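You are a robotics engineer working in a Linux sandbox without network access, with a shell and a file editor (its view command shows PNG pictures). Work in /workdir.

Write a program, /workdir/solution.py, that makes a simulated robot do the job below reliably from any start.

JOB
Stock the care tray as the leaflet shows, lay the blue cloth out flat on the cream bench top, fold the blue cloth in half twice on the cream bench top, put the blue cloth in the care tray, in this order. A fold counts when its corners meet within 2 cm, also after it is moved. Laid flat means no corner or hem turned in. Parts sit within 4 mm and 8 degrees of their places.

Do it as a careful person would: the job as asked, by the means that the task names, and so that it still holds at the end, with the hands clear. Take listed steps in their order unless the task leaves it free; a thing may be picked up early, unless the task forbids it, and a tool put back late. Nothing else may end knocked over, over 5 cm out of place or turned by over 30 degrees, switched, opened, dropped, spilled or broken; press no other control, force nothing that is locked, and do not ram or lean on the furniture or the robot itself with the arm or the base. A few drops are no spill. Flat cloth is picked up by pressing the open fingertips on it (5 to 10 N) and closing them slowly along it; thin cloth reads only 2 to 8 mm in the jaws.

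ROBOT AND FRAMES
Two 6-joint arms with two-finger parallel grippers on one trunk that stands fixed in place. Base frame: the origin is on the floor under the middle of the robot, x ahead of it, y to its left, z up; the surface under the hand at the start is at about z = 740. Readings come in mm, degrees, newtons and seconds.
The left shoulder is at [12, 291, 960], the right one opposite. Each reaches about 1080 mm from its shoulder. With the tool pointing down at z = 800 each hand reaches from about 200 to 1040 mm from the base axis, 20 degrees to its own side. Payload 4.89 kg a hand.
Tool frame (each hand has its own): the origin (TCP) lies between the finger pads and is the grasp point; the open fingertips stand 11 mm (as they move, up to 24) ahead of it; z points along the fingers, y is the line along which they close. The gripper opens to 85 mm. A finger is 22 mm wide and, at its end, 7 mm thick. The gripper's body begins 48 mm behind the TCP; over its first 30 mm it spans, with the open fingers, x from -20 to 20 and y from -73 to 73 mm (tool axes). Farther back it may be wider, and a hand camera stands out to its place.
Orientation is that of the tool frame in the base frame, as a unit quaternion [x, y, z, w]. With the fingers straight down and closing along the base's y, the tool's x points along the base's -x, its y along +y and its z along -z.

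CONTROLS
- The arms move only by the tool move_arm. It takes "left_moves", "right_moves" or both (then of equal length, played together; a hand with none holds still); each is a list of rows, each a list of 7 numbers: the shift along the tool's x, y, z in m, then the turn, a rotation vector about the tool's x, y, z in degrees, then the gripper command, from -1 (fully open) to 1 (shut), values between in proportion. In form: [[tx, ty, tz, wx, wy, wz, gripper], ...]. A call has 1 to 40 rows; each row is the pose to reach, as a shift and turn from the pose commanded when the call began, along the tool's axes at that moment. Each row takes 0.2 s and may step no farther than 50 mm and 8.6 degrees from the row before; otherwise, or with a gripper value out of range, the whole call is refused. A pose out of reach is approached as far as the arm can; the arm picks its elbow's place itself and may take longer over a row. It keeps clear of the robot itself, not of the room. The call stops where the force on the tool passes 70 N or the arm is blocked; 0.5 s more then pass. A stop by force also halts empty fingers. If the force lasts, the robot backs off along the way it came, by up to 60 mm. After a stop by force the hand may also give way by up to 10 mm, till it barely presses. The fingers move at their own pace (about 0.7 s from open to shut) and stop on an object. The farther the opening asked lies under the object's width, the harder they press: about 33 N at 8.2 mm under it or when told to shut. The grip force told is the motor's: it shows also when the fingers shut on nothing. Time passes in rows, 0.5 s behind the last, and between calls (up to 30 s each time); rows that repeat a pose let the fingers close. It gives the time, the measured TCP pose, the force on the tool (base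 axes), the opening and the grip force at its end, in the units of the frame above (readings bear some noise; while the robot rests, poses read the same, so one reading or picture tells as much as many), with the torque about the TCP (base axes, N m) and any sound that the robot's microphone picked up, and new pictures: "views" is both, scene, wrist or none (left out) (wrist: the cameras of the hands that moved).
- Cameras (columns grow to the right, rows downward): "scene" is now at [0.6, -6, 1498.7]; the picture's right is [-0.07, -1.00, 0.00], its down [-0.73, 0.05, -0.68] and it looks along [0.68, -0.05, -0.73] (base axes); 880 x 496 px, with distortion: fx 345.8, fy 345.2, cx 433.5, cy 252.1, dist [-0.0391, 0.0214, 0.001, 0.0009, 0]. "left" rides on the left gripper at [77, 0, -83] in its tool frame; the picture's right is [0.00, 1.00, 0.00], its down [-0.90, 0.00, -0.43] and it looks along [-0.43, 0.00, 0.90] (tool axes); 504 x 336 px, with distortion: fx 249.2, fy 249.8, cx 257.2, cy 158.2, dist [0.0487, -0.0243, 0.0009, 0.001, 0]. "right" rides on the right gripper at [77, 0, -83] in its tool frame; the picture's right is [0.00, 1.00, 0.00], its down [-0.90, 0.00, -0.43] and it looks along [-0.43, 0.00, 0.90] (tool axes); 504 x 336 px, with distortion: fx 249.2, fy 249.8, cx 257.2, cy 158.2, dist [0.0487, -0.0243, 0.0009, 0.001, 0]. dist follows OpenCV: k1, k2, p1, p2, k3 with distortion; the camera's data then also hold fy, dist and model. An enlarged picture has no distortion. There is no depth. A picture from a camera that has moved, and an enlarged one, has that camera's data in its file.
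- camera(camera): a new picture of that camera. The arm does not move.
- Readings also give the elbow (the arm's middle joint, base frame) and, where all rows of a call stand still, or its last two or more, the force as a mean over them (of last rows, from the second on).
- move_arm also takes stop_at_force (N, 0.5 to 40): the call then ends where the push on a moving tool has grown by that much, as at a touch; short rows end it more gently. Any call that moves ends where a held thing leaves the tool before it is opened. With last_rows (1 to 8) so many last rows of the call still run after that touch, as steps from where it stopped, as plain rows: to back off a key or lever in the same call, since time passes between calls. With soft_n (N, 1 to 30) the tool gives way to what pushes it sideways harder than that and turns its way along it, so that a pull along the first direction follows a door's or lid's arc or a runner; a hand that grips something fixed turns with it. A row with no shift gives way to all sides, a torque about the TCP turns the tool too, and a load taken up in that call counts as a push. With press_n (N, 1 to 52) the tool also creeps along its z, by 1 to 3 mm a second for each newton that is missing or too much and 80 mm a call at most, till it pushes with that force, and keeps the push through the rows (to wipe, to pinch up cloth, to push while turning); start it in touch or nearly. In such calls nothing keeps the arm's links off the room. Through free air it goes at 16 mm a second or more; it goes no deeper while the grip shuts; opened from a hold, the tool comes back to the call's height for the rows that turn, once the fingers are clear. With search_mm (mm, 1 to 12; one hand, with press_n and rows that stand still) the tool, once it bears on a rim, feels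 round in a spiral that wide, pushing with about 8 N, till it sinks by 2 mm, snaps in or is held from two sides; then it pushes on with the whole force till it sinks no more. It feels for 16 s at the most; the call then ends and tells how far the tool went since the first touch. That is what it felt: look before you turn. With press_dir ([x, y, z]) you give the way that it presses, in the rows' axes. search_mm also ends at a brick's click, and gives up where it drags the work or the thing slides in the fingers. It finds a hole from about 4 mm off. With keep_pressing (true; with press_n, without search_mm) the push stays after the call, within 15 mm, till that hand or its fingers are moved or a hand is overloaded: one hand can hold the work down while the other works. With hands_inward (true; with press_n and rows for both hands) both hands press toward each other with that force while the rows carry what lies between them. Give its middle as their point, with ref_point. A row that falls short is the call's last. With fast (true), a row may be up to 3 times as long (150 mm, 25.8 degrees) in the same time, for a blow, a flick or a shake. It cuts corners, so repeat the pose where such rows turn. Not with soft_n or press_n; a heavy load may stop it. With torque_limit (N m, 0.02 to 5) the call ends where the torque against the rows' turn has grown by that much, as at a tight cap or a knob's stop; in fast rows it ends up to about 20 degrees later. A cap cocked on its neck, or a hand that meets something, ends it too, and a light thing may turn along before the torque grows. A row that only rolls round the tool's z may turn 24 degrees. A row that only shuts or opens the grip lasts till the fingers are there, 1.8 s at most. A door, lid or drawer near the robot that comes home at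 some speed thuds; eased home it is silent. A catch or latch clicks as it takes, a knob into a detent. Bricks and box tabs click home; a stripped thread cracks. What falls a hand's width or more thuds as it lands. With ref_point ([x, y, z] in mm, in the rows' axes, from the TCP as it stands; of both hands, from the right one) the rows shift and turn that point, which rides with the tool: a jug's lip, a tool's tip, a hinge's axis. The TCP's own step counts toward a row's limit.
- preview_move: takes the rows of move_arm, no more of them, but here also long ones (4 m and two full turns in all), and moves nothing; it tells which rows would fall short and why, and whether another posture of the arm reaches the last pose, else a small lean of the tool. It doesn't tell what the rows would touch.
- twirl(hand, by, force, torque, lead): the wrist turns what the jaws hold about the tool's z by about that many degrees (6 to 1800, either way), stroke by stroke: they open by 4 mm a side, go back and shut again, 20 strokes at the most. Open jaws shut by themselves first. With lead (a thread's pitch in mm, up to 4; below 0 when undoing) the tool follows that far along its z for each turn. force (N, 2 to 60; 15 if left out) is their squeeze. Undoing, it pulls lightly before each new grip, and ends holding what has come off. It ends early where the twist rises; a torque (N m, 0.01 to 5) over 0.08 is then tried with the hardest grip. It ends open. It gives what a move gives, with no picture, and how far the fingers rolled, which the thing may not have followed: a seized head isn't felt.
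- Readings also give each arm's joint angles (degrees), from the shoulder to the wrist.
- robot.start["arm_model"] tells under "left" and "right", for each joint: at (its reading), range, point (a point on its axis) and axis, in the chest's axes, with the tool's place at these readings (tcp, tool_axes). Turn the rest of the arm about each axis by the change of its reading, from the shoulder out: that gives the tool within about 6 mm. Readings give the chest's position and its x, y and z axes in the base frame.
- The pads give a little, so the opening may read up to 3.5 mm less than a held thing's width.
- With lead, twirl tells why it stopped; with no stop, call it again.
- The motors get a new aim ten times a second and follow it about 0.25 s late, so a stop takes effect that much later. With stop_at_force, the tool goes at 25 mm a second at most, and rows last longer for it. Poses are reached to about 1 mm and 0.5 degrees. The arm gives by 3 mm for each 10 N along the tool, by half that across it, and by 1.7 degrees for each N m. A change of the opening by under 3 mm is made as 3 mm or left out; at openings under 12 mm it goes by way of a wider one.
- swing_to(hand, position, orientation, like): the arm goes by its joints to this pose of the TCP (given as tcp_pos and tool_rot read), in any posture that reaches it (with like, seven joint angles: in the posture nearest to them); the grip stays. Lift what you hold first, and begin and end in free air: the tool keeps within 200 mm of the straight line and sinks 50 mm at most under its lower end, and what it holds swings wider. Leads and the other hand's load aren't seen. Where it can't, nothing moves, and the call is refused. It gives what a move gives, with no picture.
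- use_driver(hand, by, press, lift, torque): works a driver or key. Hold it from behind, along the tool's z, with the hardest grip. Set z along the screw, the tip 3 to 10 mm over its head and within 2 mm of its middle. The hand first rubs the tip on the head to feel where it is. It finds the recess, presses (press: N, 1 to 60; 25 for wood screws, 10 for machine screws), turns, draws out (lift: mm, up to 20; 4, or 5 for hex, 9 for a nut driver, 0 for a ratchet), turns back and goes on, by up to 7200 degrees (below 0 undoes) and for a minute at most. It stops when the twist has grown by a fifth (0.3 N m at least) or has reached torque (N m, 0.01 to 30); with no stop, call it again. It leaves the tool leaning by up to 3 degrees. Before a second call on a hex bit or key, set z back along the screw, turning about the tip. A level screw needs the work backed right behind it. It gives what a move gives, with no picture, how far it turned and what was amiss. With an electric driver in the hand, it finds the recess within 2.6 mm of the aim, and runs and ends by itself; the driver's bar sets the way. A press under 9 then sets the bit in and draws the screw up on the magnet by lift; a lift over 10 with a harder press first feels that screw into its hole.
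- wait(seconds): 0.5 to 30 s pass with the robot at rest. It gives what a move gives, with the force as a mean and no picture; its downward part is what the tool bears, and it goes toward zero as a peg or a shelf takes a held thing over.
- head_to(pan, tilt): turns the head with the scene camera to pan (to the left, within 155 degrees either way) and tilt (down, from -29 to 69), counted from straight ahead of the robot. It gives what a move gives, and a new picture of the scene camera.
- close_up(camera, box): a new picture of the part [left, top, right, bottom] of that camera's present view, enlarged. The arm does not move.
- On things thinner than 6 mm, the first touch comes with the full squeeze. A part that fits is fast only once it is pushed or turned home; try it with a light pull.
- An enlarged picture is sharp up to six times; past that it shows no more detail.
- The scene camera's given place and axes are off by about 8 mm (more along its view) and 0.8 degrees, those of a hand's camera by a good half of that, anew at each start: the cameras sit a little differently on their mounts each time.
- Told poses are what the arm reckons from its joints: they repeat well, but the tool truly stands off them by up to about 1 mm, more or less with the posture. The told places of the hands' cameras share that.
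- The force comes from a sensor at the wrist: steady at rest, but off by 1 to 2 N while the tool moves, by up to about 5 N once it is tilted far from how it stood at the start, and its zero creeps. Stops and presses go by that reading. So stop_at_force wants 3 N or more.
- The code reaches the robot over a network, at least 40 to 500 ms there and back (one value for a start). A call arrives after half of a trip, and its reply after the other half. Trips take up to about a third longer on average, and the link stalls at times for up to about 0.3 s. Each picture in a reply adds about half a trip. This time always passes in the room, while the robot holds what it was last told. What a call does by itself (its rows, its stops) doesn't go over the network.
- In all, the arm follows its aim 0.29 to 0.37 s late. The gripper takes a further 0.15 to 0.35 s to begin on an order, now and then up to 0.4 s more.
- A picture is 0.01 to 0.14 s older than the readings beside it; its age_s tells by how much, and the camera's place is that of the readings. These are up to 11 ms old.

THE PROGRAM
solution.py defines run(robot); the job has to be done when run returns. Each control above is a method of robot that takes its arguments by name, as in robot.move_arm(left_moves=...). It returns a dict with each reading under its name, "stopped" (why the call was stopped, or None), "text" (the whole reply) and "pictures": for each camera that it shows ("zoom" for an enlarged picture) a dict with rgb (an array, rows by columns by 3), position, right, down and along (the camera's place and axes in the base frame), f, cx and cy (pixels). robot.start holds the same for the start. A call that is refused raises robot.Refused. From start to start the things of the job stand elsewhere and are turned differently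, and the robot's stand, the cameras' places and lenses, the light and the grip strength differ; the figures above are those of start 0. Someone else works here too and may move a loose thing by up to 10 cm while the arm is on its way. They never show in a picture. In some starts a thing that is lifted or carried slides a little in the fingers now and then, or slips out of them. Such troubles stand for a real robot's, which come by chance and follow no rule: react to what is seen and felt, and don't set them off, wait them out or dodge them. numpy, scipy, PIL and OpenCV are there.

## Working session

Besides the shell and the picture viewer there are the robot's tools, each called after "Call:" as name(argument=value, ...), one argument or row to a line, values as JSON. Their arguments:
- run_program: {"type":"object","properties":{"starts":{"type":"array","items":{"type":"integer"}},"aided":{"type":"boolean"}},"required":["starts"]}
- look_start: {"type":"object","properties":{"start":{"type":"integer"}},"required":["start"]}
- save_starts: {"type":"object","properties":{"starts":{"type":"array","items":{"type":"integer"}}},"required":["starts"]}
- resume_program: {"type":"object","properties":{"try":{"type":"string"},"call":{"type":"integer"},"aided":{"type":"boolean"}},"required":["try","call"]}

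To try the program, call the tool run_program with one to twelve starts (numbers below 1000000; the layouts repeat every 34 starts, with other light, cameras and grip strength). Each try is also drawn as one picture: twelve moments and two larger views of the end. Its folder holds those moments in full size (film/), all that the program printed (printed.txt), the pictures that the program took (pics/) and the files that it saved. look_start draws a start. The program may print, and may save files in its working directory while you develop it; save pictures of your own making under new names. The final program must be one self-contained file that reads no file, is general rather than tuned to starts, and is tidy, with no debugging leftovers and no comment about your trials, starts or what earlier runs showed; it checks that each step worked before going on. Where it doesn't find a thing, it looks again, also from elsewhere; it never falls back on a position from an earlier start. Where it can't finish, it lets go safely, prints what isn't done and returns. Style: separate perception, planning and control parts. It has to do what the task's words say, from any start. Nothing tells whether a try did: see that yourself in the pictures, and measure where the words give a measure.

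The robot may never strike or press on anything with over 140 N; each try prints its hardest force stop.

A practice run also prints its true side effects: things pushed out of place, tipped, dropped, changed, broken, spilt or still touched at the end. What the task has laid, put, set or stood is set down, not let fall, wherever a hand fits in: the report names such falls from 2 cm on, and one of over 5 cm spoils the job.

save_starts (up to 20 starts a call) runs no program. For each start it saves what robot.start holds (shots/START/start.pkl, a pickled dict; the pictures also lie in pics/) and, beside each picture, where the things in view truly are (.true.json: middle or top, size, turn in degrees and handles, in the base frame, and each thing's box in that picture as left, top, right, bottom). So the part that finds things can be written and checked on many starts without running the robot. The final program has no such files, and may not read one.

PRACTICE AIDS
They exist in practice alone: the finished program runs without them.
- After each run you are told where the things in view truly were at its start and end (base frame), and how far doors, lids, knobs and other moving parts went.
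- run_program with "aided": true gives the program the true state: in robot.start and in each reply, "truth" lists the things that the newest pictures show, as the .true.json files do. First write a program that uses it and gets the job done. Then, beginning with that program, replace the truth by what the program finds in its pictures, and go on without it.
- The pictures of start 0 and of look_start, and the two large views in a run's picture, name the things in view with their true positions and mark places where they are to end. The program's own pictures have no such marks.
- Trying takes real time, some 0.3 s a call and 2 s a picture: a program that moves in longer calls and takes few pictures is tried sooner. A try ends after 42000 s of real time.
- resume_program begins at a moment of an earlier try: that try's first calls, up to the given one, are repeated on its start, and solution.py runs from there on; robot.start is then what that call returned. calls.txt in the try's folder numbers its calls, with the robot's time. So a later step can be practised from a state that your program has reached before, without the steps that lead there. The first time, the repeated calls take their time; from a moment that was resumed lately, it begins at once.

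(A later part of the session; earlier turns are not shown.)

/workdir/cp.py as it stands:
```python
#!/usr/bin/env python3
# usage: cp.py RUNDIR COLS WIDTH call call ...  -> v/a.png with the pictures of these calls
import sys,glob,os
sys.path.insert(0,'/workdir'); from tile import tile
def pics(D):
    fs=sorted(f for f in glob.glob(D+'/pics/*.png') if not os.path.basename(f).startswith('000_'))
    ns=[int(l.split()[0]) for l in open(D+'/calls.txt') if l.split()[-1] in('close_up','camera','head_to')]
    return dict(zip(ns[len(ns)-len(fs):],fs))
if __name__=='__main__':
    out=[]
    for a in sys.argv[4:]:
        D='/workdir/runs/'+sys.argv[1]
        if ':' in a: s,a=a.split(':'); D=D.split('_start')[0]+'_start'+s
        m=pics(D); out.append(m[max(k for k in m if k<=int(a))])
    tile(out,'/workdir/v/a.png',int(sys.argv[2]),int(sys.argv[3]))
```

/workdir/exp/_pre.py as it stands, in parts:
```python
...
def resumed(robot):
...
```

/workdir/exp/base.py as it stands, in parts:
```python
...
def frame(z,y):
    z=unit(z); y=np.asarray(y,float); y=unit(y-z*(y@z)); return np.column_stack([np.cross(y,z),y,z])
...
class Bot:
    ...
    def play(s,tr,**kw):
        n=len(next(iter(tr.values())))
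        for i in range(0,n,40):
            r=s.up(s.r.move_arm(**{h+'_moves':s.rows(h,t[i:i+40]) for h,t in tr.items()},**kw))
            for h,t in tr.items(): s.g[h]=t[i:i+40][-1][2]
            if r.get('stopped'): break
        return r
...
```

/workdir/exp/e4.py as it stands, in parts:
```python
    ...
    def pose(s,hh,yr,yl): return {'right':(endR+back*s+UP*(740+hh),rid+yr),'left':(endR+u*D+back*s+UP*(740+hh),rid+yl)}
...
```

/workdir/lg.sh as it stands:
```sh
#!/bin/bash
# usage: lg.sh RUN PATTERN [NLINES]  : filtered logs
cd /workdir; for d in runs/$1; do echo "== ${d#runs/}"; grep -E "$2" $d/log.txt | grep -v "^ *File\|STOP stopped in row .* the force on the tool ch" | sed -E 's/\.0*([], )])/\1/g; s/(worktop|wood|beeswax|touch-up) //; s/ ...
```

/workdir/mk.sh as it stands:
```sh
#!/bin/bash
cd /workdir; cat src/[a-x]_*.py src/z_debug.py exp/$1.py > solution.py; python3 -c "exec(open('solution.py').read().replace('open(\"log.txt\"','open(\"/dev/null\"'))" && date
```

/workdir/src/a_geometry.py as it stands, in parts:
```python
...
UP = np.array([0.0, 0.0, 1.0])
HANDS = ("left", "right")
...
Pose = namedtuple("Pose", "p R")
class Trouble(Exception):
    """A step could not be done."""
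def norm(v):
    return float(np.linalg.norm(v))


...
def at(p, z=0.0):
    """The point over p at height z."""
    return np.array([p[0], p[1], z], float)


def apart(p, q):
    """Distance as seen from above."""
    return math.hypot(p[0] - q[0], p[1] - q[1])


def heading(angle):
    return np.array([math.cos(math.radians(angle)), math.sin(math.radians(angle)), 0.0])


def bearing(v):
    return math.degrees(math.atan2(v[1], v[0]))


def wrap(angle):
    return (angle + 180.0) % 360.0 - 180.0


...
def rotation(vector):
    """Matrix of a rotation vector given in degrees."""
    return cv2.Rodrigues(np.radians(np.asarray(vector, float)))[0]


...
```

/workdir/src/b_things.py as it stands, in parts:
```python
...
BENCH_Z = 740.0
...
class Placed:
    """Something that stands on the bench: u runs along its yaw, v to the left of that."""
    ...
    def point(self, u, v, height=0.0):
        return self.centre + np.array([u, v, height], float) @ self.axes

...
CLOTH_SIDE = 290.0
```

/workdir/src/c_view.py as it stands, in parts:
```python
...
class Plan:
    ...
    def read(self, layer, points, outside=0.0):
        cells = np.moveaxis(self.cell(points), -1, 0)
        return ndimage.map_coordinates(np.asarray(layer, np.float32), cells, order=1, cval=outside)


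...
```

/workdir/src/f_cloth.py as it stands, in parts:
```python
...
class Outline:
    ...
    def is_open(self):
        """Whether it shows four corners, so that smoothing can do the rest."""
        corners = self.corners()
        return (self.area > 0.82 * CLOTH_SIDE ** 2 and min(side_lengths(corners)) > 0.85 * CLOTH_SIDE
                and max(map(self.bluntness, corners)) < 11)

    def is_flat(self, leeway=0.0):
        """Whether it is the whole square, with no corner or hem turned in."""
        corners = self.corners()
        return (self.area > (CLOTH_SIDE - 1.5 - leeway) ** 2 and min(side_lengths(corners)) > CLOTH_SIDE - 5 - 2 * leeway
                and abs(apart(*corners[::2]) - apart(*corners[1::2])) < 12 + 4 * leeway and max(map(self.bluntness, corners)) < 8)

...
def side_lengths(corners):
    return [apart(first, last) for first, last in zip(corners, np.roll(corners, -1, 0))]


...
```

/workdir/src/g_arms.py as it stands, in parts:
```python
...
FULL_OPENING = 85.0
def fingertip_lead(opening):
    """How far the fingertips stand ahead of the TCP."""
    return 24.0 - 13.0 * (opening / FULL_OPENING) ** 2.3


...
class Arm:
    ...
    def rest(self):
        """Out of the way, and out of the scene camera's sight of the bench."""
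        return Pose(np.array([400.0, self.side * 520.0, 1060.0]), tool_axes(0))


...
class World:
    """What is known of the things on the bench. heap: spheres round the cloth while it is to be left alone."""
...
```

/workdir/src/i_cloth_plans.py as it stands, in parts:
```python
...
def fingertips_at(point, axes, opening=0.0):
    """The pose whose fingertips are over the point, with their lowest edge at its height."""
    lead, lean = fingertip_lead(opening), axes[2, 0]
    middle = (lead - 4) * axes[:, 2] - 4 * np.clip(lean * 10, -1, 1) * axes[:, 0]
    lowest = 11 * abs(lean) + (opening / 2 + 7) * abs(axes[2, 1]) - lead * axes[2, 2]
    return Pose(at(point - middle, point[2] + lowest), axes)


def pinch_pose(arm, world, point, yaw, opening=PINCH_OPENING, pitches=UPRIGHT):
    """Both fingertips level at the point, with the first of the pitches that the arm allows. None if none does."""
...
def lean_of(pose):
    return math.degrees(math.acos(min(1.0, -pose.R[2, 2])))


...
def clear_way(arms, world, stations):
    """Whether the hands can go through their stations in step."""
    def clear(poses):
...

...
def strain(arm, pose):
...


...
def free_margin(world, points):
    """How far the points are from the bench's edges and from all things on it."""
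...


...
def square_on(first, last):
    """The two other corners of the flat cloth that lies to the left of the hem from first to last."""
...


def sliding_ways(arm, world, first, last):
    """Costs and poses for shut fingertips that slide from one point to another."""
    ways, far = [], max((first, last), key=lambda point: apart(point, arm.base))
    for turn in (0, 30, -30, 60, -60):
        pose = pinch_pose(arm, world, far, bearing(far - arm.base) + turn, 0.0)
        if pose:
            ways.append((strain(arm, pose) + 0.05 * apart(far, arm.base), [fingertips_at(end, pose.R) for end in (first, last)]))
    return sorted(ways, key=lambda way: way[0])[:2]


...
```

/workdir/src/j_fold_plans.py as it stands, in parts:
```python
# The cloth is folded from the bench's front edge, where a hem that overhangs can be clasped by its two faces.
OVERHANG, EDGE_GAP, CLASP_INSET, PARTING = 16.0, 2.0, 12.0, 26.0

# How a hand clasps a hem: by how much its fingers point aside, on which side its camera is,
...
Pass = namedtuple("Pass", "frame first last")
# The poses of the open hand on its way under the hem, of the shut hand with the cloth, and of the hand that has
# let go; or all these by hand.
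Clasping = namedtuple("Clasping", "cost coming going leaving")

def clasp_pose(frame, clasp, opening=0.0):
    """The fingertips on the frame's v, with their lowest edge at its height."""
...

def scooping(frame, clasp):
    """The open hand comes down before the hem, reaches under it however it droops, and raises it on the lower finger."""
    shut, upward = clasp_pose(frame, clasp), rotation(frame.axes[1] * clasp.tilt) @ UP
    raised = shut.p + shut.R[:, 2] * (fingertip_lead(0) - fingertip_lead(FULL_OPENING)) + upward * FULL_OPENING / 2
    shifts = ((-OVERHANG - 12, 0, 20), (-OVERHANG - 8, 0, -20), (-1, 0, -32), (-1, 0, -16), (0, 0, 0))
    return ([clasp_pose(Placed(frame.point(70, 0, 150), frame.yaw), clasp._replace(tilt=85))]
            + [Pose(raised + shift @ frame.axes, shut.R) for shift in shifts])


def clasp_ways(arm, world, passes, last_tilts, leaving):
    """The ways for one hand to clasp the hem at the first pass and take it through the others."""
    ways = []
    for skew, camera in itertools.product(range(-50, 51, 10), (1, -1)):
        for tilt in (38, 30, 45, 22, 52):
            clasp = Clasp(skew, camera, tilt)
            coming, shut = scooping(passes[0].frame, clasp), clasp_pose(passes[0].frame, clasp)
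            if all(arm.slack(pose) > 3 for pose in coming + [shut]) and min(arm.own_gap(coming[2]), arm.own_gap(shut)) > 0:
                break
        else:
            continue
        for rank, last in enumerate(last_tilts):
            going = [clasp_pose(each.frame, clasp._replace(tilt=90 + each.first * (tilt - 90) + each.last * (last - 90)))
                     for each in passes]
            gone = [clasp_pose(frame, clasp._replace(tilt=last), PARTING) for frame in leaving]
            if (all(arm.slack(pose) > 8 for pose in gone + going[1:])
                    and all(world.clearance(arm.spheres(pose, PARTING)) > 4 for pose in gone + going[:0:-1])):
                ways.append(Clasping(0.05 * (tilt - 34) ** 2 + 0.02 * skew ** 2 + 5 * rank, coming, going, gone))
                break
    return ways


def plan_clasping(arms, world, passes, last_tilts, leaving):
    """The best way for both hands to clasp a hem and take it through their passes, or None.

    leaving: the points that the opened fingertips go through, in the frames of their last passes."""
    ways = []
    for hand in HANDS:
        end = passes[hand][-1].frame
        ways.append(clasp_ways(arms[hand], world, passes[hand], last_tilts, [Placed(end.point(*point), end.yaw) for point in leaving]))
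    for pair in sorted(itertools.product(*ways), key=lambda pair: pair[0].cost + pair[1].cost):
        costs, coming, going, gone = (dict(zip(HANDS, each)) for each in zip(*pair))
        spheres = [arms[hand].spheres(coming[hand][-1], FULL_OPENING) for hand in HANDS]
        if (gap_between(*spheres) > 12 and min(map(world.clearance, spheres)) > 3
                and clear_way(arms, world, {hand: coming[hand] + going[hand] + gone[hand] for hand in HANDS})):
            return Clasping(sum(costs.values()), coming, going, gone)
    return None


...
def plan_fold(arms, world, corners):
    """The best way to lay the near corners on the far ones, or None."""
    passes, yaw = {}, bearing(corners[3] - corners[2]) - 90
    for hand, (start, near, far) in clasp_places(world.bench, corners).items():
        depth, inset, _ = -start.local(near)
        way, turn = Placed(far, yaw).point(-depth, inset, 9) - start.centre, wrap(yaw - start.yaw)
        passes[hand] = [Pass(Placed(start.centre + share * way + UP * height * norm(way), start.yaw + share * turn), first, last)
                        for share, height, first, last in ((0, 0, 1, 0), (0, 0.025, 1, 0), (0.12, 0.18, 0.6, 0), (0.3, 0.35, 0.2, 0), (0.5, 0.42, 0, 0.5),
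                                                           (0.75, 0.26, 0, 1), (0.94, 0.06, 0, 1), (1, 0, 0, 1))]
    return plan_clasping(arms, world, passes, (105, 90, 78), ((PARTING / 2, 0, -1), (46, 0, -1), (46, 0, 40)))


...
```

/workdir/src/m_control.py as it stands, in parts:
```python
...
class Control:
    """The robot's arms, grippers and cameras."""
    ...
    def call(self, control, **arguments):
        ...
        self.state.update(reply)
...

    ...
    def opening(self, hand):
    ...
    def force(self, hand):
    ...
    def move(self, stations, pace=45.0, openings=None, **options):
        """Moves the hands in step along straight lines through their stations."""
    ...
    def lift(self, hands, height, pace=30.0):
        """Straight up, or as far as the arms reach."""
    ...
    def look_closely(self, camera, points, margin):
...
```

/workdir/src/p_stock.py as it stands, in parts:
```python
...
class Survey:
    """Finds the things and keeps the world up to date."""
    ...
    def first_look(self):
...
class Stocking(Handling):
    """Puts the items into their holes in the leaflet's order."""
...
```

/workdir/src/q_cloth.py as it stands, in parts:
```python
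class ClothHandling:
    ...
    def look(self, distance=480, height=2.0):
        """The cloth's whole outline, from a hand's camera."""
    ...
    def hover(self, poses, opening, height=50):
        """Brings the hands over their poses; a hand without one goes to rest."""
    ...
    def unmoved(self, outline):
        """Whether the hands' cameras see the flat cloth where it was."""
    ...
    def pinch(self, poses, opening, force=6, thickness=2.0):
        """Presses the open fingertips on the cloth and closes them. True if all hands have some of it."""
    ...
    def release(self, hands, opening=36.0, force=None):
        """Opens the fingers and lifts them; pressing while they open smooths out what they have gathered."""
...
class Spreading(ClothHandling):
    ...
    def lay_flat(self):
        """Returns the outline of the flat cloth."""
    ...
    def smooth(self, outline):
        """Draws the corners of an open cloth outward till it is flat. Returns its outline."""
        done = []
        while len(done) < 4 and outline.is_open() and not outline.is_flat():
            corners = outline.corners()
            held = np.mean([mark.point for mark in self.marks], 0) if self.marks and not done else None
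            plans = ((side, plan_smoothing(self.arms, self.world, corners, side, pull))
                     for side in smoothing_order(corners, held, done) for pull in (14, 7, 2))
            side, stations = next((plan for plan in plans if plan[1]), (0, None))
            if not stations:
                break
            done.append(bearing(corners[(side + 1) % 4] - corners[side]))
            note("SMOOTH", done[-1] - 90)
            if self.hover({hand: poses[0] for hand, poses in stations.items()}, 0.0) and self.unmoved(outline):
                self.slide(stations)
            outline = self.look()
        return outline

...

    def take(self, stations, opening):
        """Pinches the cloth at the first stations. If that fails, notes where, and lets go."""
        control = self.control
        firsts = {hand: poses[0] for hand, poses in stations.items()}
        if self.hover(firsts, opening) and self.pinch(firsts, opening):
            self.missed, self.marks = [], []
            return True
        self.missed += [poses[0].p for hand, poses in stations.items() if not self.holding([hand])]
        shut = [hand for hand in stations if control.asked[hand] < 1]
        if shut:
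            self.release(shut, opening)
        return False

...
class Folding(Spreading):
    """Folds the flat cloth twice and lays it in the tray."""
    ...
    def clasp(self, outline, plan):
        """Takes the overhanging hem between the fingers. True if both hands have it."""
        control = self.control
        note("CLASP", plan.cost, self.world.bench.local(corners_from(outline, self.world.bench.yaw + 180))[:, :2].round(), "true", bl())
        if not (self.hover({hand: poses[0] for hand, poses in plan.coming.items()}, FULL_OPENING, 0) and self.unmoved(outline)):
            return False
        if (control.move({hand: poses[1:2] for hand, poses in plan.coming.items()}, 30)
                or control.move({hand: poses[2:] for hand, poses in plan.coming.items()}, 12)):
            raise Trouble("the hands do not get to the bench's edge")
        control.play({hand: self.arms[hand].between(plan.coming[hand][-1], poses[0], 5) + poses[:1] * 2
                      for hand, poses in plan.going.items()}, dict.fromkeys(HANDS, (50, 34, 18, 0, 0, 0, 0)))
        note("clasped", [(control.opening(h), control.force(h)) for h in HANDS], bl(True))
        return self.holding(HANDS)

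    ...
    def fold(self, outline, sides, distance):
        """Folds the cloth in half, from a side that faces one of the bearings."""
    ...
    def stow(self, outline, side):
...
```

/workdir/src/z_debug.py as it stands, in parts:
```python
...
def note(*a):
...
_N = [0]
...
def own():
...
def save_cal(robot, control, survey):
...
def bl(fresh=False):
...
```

```bash
cd /workdir && cat > exp/i1.py <<'P'
def run(robot):
    try:
        control, survey = resumed(robot); f = Folding(control, survey); w = f.world
        o = f.look(); C = own(); k = int(np.argmax(C[:, 2])); out = bearing(C[k] - C.mean(0))
        def press(inside, force, rows):
            c = own()[k]; pt = at(c, BENCH_Z) - heading(out) * inside
            ways = [(strain(f.arms[h], p), h, p) for h in HANDS for t in (0, 180) for p in [pinch_pose(f.arms[h], w, pt, out + t, 0.0)] if p]
            _, h, p = min(ways, key=lambda x: x[0]); f.hover({h: p}, 0.0)
            control.move({h: [Pose(p.p + UP * 3, p.R)]}, 18)
            control.play({h: [control.pose(h)] * rows}, press_n=force); control.look(h); a = own()[k]
            control.lift([h], 50, 25); control.look_closely(h, c, 50); note("PIC", _N[0], "press", inside, force, rows, h, lean_of(p), c, a, own()[k])
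            return h, p
        h, p = press(9, 10, 4); press(9, 35, 30)
        # crease a corner on purpose: table pinch, hold, release
        k = (k + 2) % 4 if min(apart(C[(k + 2) % 4], a.base) for a in f.arms.values()) < 800 else (k + 1) % 4
        out = bearing(C[k] - C.mean(0)); c = own()[k]; pt = at(c, BENCH_Z) - heading(out) * 17
        ways = [(strain(f.arms[h], p), h, p) for h in HANDS for t in (0, 180) for p in [pinch_pose(f.arms[h], w, pt, out + t)] if p]
        _, h, p = min(ways, key=lambda x: x[0]); f.hover({h: p}, 44.0); f.pinch({h: p}, 44.0); control.lift([h], 30); control.call("wait", seconds=8)
        control.look_closely(h, control.pose(h).p, 50); note("PIC", _N[0], "held", c, own()[k])
        control.move({h: [Pose(p.p + UP * 6, p.R)]}, 18); f.release([h], 48.0); control.look_closely(h, c, 50); note("PIC", _N[0], "released", own()[k])
        press(9, 10, 4); press(9, 35, 30); press(25, 35, 10)
    except Exception:
        note(traceback.format_exc())
P
./res.sh i1 046_start10
```

```text
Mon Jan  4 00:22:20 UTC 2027
```

Call:
resume_program(
  try="046_start10",
  call=312,
  aided=true,
)

```text
start 10: the program ran to its end; ended at 504 s after 55 calls; force stops 0; side effects: none; picture: runs/055_start10/film.png
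truly, at the start (base frame, mm): care tray middle [647.0, -115.0, 760.0], turned -86.0 degrees; worktop oil bottle middle [798.0, -370.0, 793.0], turned -179.0 degrees; wood soap bottle middle [849.0, -128.0, 789.0], turned 134.0 degrees; beeswax jar middle [635.0, -391.0, 766.0], turned -161.0 degrees; touch-up stick middle [869.0, -188.0, 775.0], turned -147.0 degrees; touch-up pen middle [809.0, -35.0, 776.0], turned -96.0 degrees; blue cloth middle [681.0, 215.0, 757.0], its own corners [[636.0, 325.0, 741.0], [649.0, 232.0, 746.0], [786.0, 138.0, 741.0], [610.0, 160.0, 741.0]], 25% lying open; cream bench top top [880.0, 50.0, 740.0], turned -90.0 degrees; care tray top [644.0, -70.0, 746.0], turned -86.0 degrees
truly, at the end (base frame, mm): care tray middle [647.0, -115.0, 760.0], turned -86.0 degrees; worktop oil bottle middle [731.0, -214.0, 799.0], turned -87.0 degrees; wood soap bottle middle [680.0, -218.0, 795.0], turned -82.0 degrees; beeswax jar middle [624.0, -222.0, 772.0], turned -84.0 degrees; touch-up stick middle [566.0, -201.0, 781.0], turned -177.0 degrees; touch-up pen middle [569.0, -252.0, 782.0], turned -76.0 degrees; blue cloth middle [708.0, 281.0, 743.0], its own corners [[506.0, 291.0, 741.0], [704.0, 475.0, 741.0], [914.0, 278.0, 744.0], [696.0, 86.0, 741.0]], 92% lying open; cream bench top top [880.0, 50.0, 740.0], turned -90.0 degrees; care tray top [644.0, -70.0, 746.0], turned -86.0 degrees
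```

```bash
cd /workdir && W=200 ./lg.sh '055*' 'PIC|pinched|Trouble|Error' 60; ./tp.sh 4 330 055
```

```text
== 055_start10
443 #14 PIC 14 press 9 10 4 left 0 [921,279,746] [922,279,740] [921,279,745]
453 #21 PIC 21 press 9 35 30 left 0 [921,279,745] [923,279,740] [922,279,745]
466 #25 pinched ((2.10 10.6)) ((left 2.10 10.6 0))
476 #29 PIC 29 held [507,284,741] [507,285,790]
481 #34 PIC 34 released [506,294,759]
487 #41 PIC 41 press 9 10 4 left 0 [506,294,759] [507,290,740] [506,292,746]
497 #48 PIC 48 press 9 35 30 left 0 [506,292,746] [510,292,740] [507,294,745]
504 #55 PIC 55 press 25 35 10 left 0 [507,294,745] [509,291,740] [506,291,741]
```

View /workdir/v/a.png

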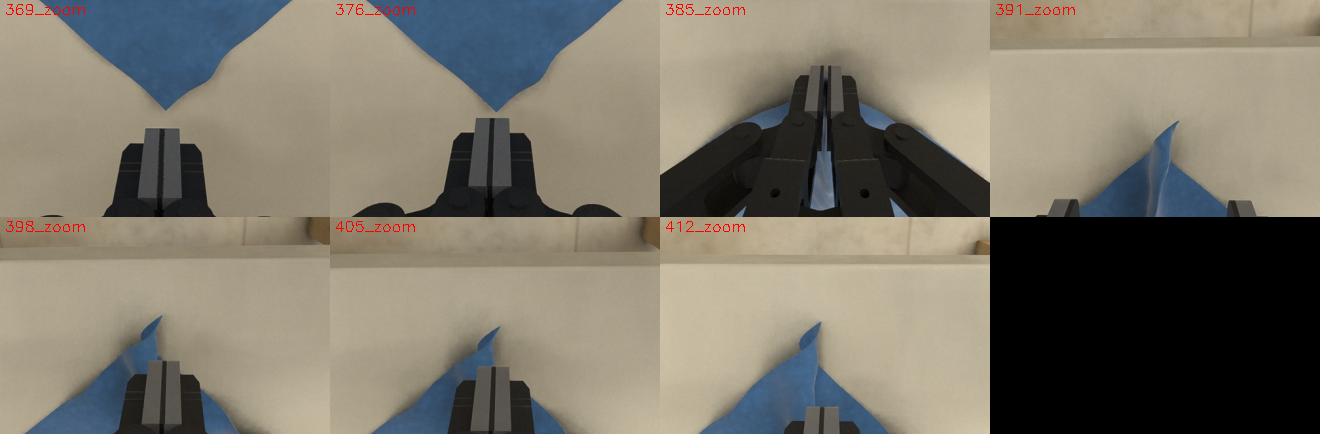

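```bash
cd /workdir && cat p.py; python3 - <<'P'
def sub(p,*pairs):
    s=open('src/'+p).read()
    for a,b in pairs:
        assert s.count(a)==1,(p,a,s.count(a)); s=s.replace(a,b)
    open('src/'+p,'w').write(s)
def cut(p,a,b,new):
    s=open('src/'+p).read(); i=s.index(a); j=s.index(b,i) if b else len(s); open('src/'+p,'w').write(s[:i]+new+s[j:])
sub('f_cloth.py',("""self.area > 0.82 * CLOTH_SIDE ** 2 and min(side_lengths(corners)) > 0.85 * CLOTH_SIDE
                and max(map(self.bluntness, corners)) < 11)""","""self.area > 0.82 * CLOTH_SIDE ** 2 and min(side_lengths(corners)) > 0.8 * CLOTH_SIDE
                and max(map(self.bluntness, corners)) < 20)"""),("< 12 + 4 * leeway","< 14 + 6 * leeway"))
cut('i_cloth_plans.py',"def sliding_ways",None,'''def sliding_ways(arm, world, points):
    """Costs and poses for shut fingertips that slide through the points."""
    ways, far = [], max(points, key=lambda point: apart(point, arm.base))
    for turn in (0, 30, -30, 60, -60):
        pose = pinch_pose(arm, world, far, bearing(far - arm.base) + turn, 0.0)
        if pose:
            ways.append((strain(arm, pose) + 0.05 * apart(far, arm.base), [fingertips_at(point, pose.R) for point in points]))
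    return sorted(ways, key=lambda way: way[0])[:2]


def plan_smoothing(arms, world, corners, side, pull, skim):
    """Stations for two fingertips that draw the corners of one side out to a square and on by pull,
    and then skim outward over them. Or None."""
    pair = [corners[side], corners[(side + 1) % 4]]
    goals = square_on(corners[(side + 2) % 4], corners[(side + 3) % 4])
    outward = bearing(goals[1] - goals[0]) - 90
    lines = []
    for corner, goal, way in zip(pair, goals, (-1, 1)):
        spot = corner - heading(outward + 45 * way) * 25
        end = spot + goal - corner + heading(outward) * pull + heading(outward + 90 * way)
        if free_margin(world, end + corner - spot) < 4:
            return None
        lines.append((spot, end, end + heading(outward + 45 * way) * skim))
    options = []
    for order in (lines, lines[::-1]):
        for left, right in itertools.product(*(sliding_ways(arms[hand], world, line) for hand, line in zip(HANDS, order))):
            options.append((left[0] + right[0], {"left": left[1], "right": right[1]}))
    return next((stations for _, stations in sorted(options, key=lambda option: option[0])
                 if clear_way(arms, world, stations)), None)


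def unsmoothed(corners, done):
    """For each corner, whether it belongs to none of the sides that face the bearings done."""
    return [all(abs(wrap(bearing(corner - corners.mean(0)) - each)) > 90 for each in done) for corner in corners]


def smoothing_order(corners, first, done):
    """The sides in the order in which to draw them. first: a place near the best one; done: bearings drawn so far."""
    def cost(side):
        a, b, c, d = rolled = np.roll(corners, -side, 0)
        slack = CLOTH_SIDE - min(apart(a, d), apart(b, c), 2 * apart(a, b) - CLOTH_SIDE)
        repeats = sum(abs(wrap(bearing(b - a) - 90 - each)) < 40 for each in done)
        return (25 * repeats - slack - 8 * sum(unsmoothed(rolled, done)[:2])
                - 25 * (first is not None and apart((a + b) / 2, first) < 80))

    return sorted(range(4), key=cost)
''')
cut('q_cloth.py',"        while len(done) < 4 and outline.is_open()","    def take(",'''        while len(done) < 4 and outline.is_open():
            corners = outline.corners()
            if outline.is_flat() and not any(unsmoothed(corners, done)):
                break
            held = np.mean([mark.point for mark in self.marks], 0) if self.marks and not done else None
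            plans = ((side, plan_smoothing(self.arms, self.world, corners, side, *stroke))
                     for side in smoothing_order(corners, held, done) for stroke in ((12, 34), (4, 28), (0, 18)))
            side, stations = next((plan for plan in plans if plan[1]), (0, None))
            if not stations:
                break
            done.append(bearing(corners[(side + 1) % 4] - corners[side]) - 90)
            note("SMOOTH", done[-1], own() is not None and [int(np.argmin(np.linalg.norm(own() - p[0].p, axis=1))) for p in stations.values()], apart(*[p.p for p in stations["left"][1:]]))
            if self.hover({hand: poses[0] for hand, poses in stations.items()}, 0.0) and self.unmoved(outline):
                self.slide(stations)
            outline = self.look()
        return outline

    def slide(self, stations):
        """Slides the fingertips to their second station while they press lightly, and to their third just clear."""
        control = self.control
        control.move({hand: [Pose(poses[0].p + UP * 3, poses[0].R)] for hand, poses in stations.items()}, 18)
        shifts = {hand: poses[1].p - poses[0].p for hand, poses in stations.items()}
        shares = np.r_[0, 0, np.linspace(0, 1, 2 + int(max(map(norm, shifts.values())) / 5)), 1]
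        control.play({hand: [Pose(control.pose(hand).p + share * shift, control.pose(hand).R) for share in shares]
                      for hand, shift in shifts.items()}, press_n=3)
        control.move({hand: [Pose(control.pose(hand).p + pose.p - poses[1].p + UP * 2.5, pose.R) for pose in poses[1:]]
                      for hand, poses in stations.items()}, 10)
        control.lift(stations, 50, 25)

''')
cut('j_fold_plans.py',"def scooping","def clasp_ways",'''def under_hem(frame, clasp, opening, shift=(0, 0, 0)):
    """The open hand with its lower finger where it is in the clasp, or shifted from there in the frame's axes."""
    shut, upward = clasp_pose(frame, clasp), rotation(frame.axes[1] * clasp.tilt) @ UP
    return Pose(shut.p + shut.R[:, 2] * (fingertip_lead(0) - fingertip_lead(opening)) + upward * opening / 2 + shift @ frame.axes,
                shut.R)


def scooping(frame, clasp):
    """The open hand comes down before the hem, reaches under it, and raises it along its arc on the lower finger."""
    shifts = ((-28, 0, 20), (-24, 0, -20), (0, 0, -31), (0, 0, -20), (-7, 0, -7), (-7, 0, 1), (0, 0, 0))
    return ([clasp_pose(Placed(frame.point(70, 0, 150), frame.yaw), clasp._replace(tilt=85))]
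            + [under_hem(frame, clasp, CLOSING[0], shift) for shift in shifts])


''')
sub('j_fold_plans.py',("16.0, 2.0, 12.0, 26.0\n","16.0, 1.2, 14.0, 26.0\nCLOSING = np.linspace(65.0, 0.0, 14)\n"),
("""# The poses of the open hand on its way under the hem, of the shut hand with the cloth, and of the hand that has
# let go; or all these by hand.""","""# The poses of the open hand on its way under the hem, of the hand while it shuts, of the hand with the cloth, and of
# the hand that has let go; or all these by hand."""),('"cost coming going leaving"','"cost coming closing going leaving"'),
("""                ways.append(Clasping(0.05 * (tilt - 34) ** 2 + 0.02 * skew ** 2 + 5 * rank, coming, going, gone))""",
"""                closing = [under_hem(passes[0].frame, clasp, opening) for opening in CLOSING]
                ways.append(Clasping(0.03 * (tilt - 26) ** 2 + 0.04 * skew ** 2 + 5 * rank, coming, closing, going, gone))"""),
("(38, 30, 45, 22, 52)","(26, 33, 40, 46, 52)"),
("costs, coming, going, gone =","costs, coming, closing, going, gone ="),("sum(costs.values()), coming, going","sum(costs.values()), coming, closing, going"),
("coming[hand][-1], FULL_OPENING)","coming[hand][-1], CLOSING[0])"),("point(-depth, inset, 9)","point(-depth - 3, inset, 9)"))
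cut('q_cloth.py',"        if not (self.hover({hand: poses[0] for hand, poses in plan.coming",'        note("clasped"','''        if not (self.hover({hand: poses[0] for hand, poses in plan.coming.items()}, CLOSING[0], 0) and self.unmoved(outline)):
            return False
        if (control.move({hand: poses[1:2] for hand, poses in plan.coming.items()}, 30)
                or control.move({hand: poses[2:] for hand, poses in plan.coming.items()}, 9)):
            raise Trouble("the hands do not get to the bench's edge")
        note("scooped", ["%.0f/%.0f" % (math.degrees(math.asin(q[0].R[:, 2] @ self.world.bench.axes[1])), math.degrees(math.acos(abs(q[0].R[2, 1])))) for q in plan.going.values()], bl(True))
        control.play({hand: poses + poses[-1:] for hand, poses in plan.closing.items()}, dict.fromkeys(HANDS, np.r_[CLOSING[1:], 0, 0]))
''')
sub('q_cloth.py',("[(control.opening(h), control.force(h)) for h in HANDS], bl(True))","[(control.opening(h), norm(control.force(h))) for h in HANDS], bl(True))"))
P
cat > exp/w1.py <<'P'
def run(robot):
    world = World(); control = Control(robot, world); survey = Survey(control)
    try:
        survey.first_look(); Stocking(control, survey).run(); save_cal(robot, control, survey); note("STOCKED")
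        f = Folding(control, survey)
        o = f.lay_flat(); b = f.world.bench
        o, _ = f.fold(o, [b.yaw + 150, b.yaw + 210], 480)
        o, turned = f.fold(o, [b.yaw + 90, b.yaw - 90], 400)
        f.stow(o, b.yaw + turned)
        control.rest()
    except Exception:
        note(traceback.format_exc())
P
./mk.sh w1; python3 exp/t_plan.py 0 | cut -c1-140 | sed -n '1,34p'
```

```text
import sys; sys.path.insert(0,'/workdir')
from cp import pics; from tile import tile
out=[]
for a in sys.argv[3:]:
    import glob
    r,c=a.split(':'); m=pics(glob.glob('/workdir/runs/'+r+'*')[0])
    for c in c.split(','): out.append(m[max(k for k in m if k<=int(c))])
tile(out,'/workdir/v/a.png',int(sys.argv[1]),int(sys.argv[2]))
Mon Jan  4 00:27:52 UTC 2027
 0 | n4 m32 sh1 c16 10/40 0/40 t2+0 | n4 m45 sh23 c16 -10/40 0/40 t2+0 | n4 m44 sh33 c27 -10/40 0/40 t2+0
 1 | n4 m47 sh16 c22 10/46 -0/40 t1+0 | n4 m48 sh23 c16 -10/40 -0/40 t2+0 | n4 m49 sh33 c26 -10/40 -0/40 t2+0
 2 | n4 m54 sh22 c48 30/33 10/33 t1+0 | n4 m42 sh23 c26 10/40 20/26 t1+0 | n4 m54 sh33 c32 10/46 10/33 t2+0
 3 | n4 m37 sh30 c62 -30/46 10/26 t1+0 | n4 m26 sh33 c77 20/52 30/26 t1+0 | n4 m40 sh53 c130 -50/46 -0/33 t2+0
 4 | n4 m40 sh22 c46 30/26 10/33 t1+0 | n4 m53 sh33 c26 10/46 10/33 t1+0 | n4 m52 sh33 c33 10/46 10/33 t2+0
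 5 | n4 m53 sh22 c42 30/26 0/33 t1+0 | n4 m42 sh23 c16 0/40 10/33 t1+0 | n4 m50 sh33 c37 10/40 20/26 t2+0
 6 | n4 m46 sh22 c9 10/26 0/26 t2+0 | n4 m47 sh23 c9 -10/26 0/26 t1+0 | n4 m47 sh33 c14 -10/26 0/26 t2+0
 7 | n4 m42 sh16 c5 -0/26 -0/26 t2+0 | n4 m42 sh23 c9 -10/26 -0/26 t2+0 | n4 m48 sh33 c15 -10/26 -0/26 t2+0
 8 | n4 m47 sh29 c5 -0/26 -0/26 t1+0 | n4 m48 sh23 c9 -10/26 -0/26 t1+0 | n4 m48 sh33 c14 -10/26 -0/26 t2+0
 9 | n4 m41 sh22 c13 10/26 10/26 t2+0 | n4 m41 sh23 c9 0/26 10/26 t1+0 | n4 m51 sh33 c15 -10/26 0/26 t2+0
10 | n4 m29 sh22 c58 30/46 10/40 t1+0 | n4 m30 sh23 c22 0/46 10/40 t1+0 | n4 m39 sh33 c29 0/46 0/40 t2+0
11 | n4 m41 sh22 c42 30/26 0/33 t1+0 | n4 m41 sh24 c26 10/40 20/26 t1+0 | n4 m39 sh33 c33 0/52 0/33 t2+0
12 | n4 m44 sh29 c5 -0/26 -0/26 t2+0 | n4 m45 sh23 c9 -10/26 -0/26 t1+0 | n4 m45 sh33 c29 -20/26 -0/26 t2+0
13 | n4 m47 sh32 c9 0/26 10/26 t1+0 | n4 m59 sh23 c9 0/26 10/26 t1+0 | n4 m49 sh33 c14 -10/26 0/26 t2+0
14 | n4 m49 sh1 c22 10/46 -0/40 t1+0 | n4 m50 sh23 c16 -0/40 10/40 t2+0 | n4 m50 sh33 c34 -10/46 -0/40 t2+0
15 | n3 m34 sh1 c42 0/40 -20/52 t1+0 | n4 m58 sh24 c18 0/40 0/46 t2+0 | n4 m54 sh33 c39 10/40 10/46 t2+0
16 | n4 m43 sh22 c13 10/26 10/26 t2+0 | n4 m43 sh23 c9 0/26 10/26 t1+0 | n4 m43 sh33 c15 -10/26 0/26 t2+0
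17 | n4 m38 sh22 c26 20/26 0/26 t1+0 | n4 m51 sh34 c14 0/26 10/26 t1+0 | n4 m50 sh43 c16 0/26 10/26 t2+0
18 | n4 m16 sh22 c48 30/33 -0/40 t2+0 | n4 m39 sh24 c39 10/52 10/40 t1+0 | n4 m52 sh33 c46 10/52 10/40 t2+0
19 | n4 m37 sh22 c42 30/26 0/33 t1+0 | n4 m37 sh24 c18 0/46 0/33 t1+0 | n4 m37 sh33 c26 0/46 0/33 t2+0
20 | n4 m19 sh22 c59 30/46 -0/40 t1+0 | n4 m44 sh24 c33 10/46 20/33 t1+0 | n4 m28 sh33 c29 -0/46 -0/40 t2+0
21 | n4 m44 sh32 c9 0/26 10/26 t1+0 | n4 m45 sh23 c14 0/26 10/26 t1+0 | n4 m49 sh33 c15 -10/26 0/26 t2+0
22 | n4 m32 sh22 c46 30/26 10/33 t1+0 | n4 m45 sh24 c35 10/52 10/33 t1+0 | n4 m45 sh33 c40 10/52 10/33 t18+0
23 | n4 m48 sh22 c9 10/26 0/26 t1+0 | n4 m49 sh23 c9 -10/26 0/26 t1+0 | n4 m49 sh33 c14 -10/26 0/26 t2+0
24 | n4 m22 sh22 c32 20/40 10/40 t1+0 | n4 m47 sh24 c16 0/40 10/33 t1+0 | n4 m49 sh33 c22 0/40 10/33 t2+0
25 | n4 m52 sh22 c14 10/26 0/26 t2+0 | n4 m40 sh23 c14 -10/26 0/26 t1+0 | n4 m50 sh40 c16 -10/26 0/26 t2+0
26 | n4 m46 sh22 c58 30/46 10/40 t1+0 | n4 m47 sh24 c22 0/46 10/40 t1+0 | n4 m50 sh33 c28 0/46 0/40 t2+0
27 | n4 m29 sh30 c30 20/26 10/26 t1+0 | n4 m29 sh33 c14 0/26 10/26 t1+0 | n4 m48 sh56 c31 10/26 20/26 t2+0
28 | n4 m37 sh22 c13 10/26 10/26 t2+0 | n4 m50 sh24 c9 0/26 10/26 t1+0 | n4 m49 sh33 c16 -10/26 0/26 t2+0
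29 | n4 m44 sh22 c85 40/40 10/40 t1+0 | n4 m33 sh23 c39 10/52 10/40 t1+0 | n4 m40 sh33 c45 10/52 10/40 t29+0
30 | n4 m59 sh16 c11 10/40 -0/33 t1+0 | n4 m60 sh23 c7 -10/33 -0/33 t2+0 | n4 m61 sh33 c17 -10/33 -0/33 t2+0
31 | n4 m50 sh32 c5 0/26 0/26 t1+0 | n4 m51 sh23 c9 -10/26 0/26 t1+0 | n4 m49 sh33 c16 -10/26 0/26 t2+0
32 | n4 m42 sh22 c53 30/40 0/40 t1+0 | n4 m42 sh23 c23 0/46 0/40 t1+0 | n4 m50 sh33 c29 0/46 0/40 t2+0
33 | n4 m24 sh21 c42 20/52 -0/40 t1+0 | n4 m48 sh24 c18 -0/46 -0/40 t1+0 | n4 m49 sh33 c28 -0/46 -0/40 t2+0
```

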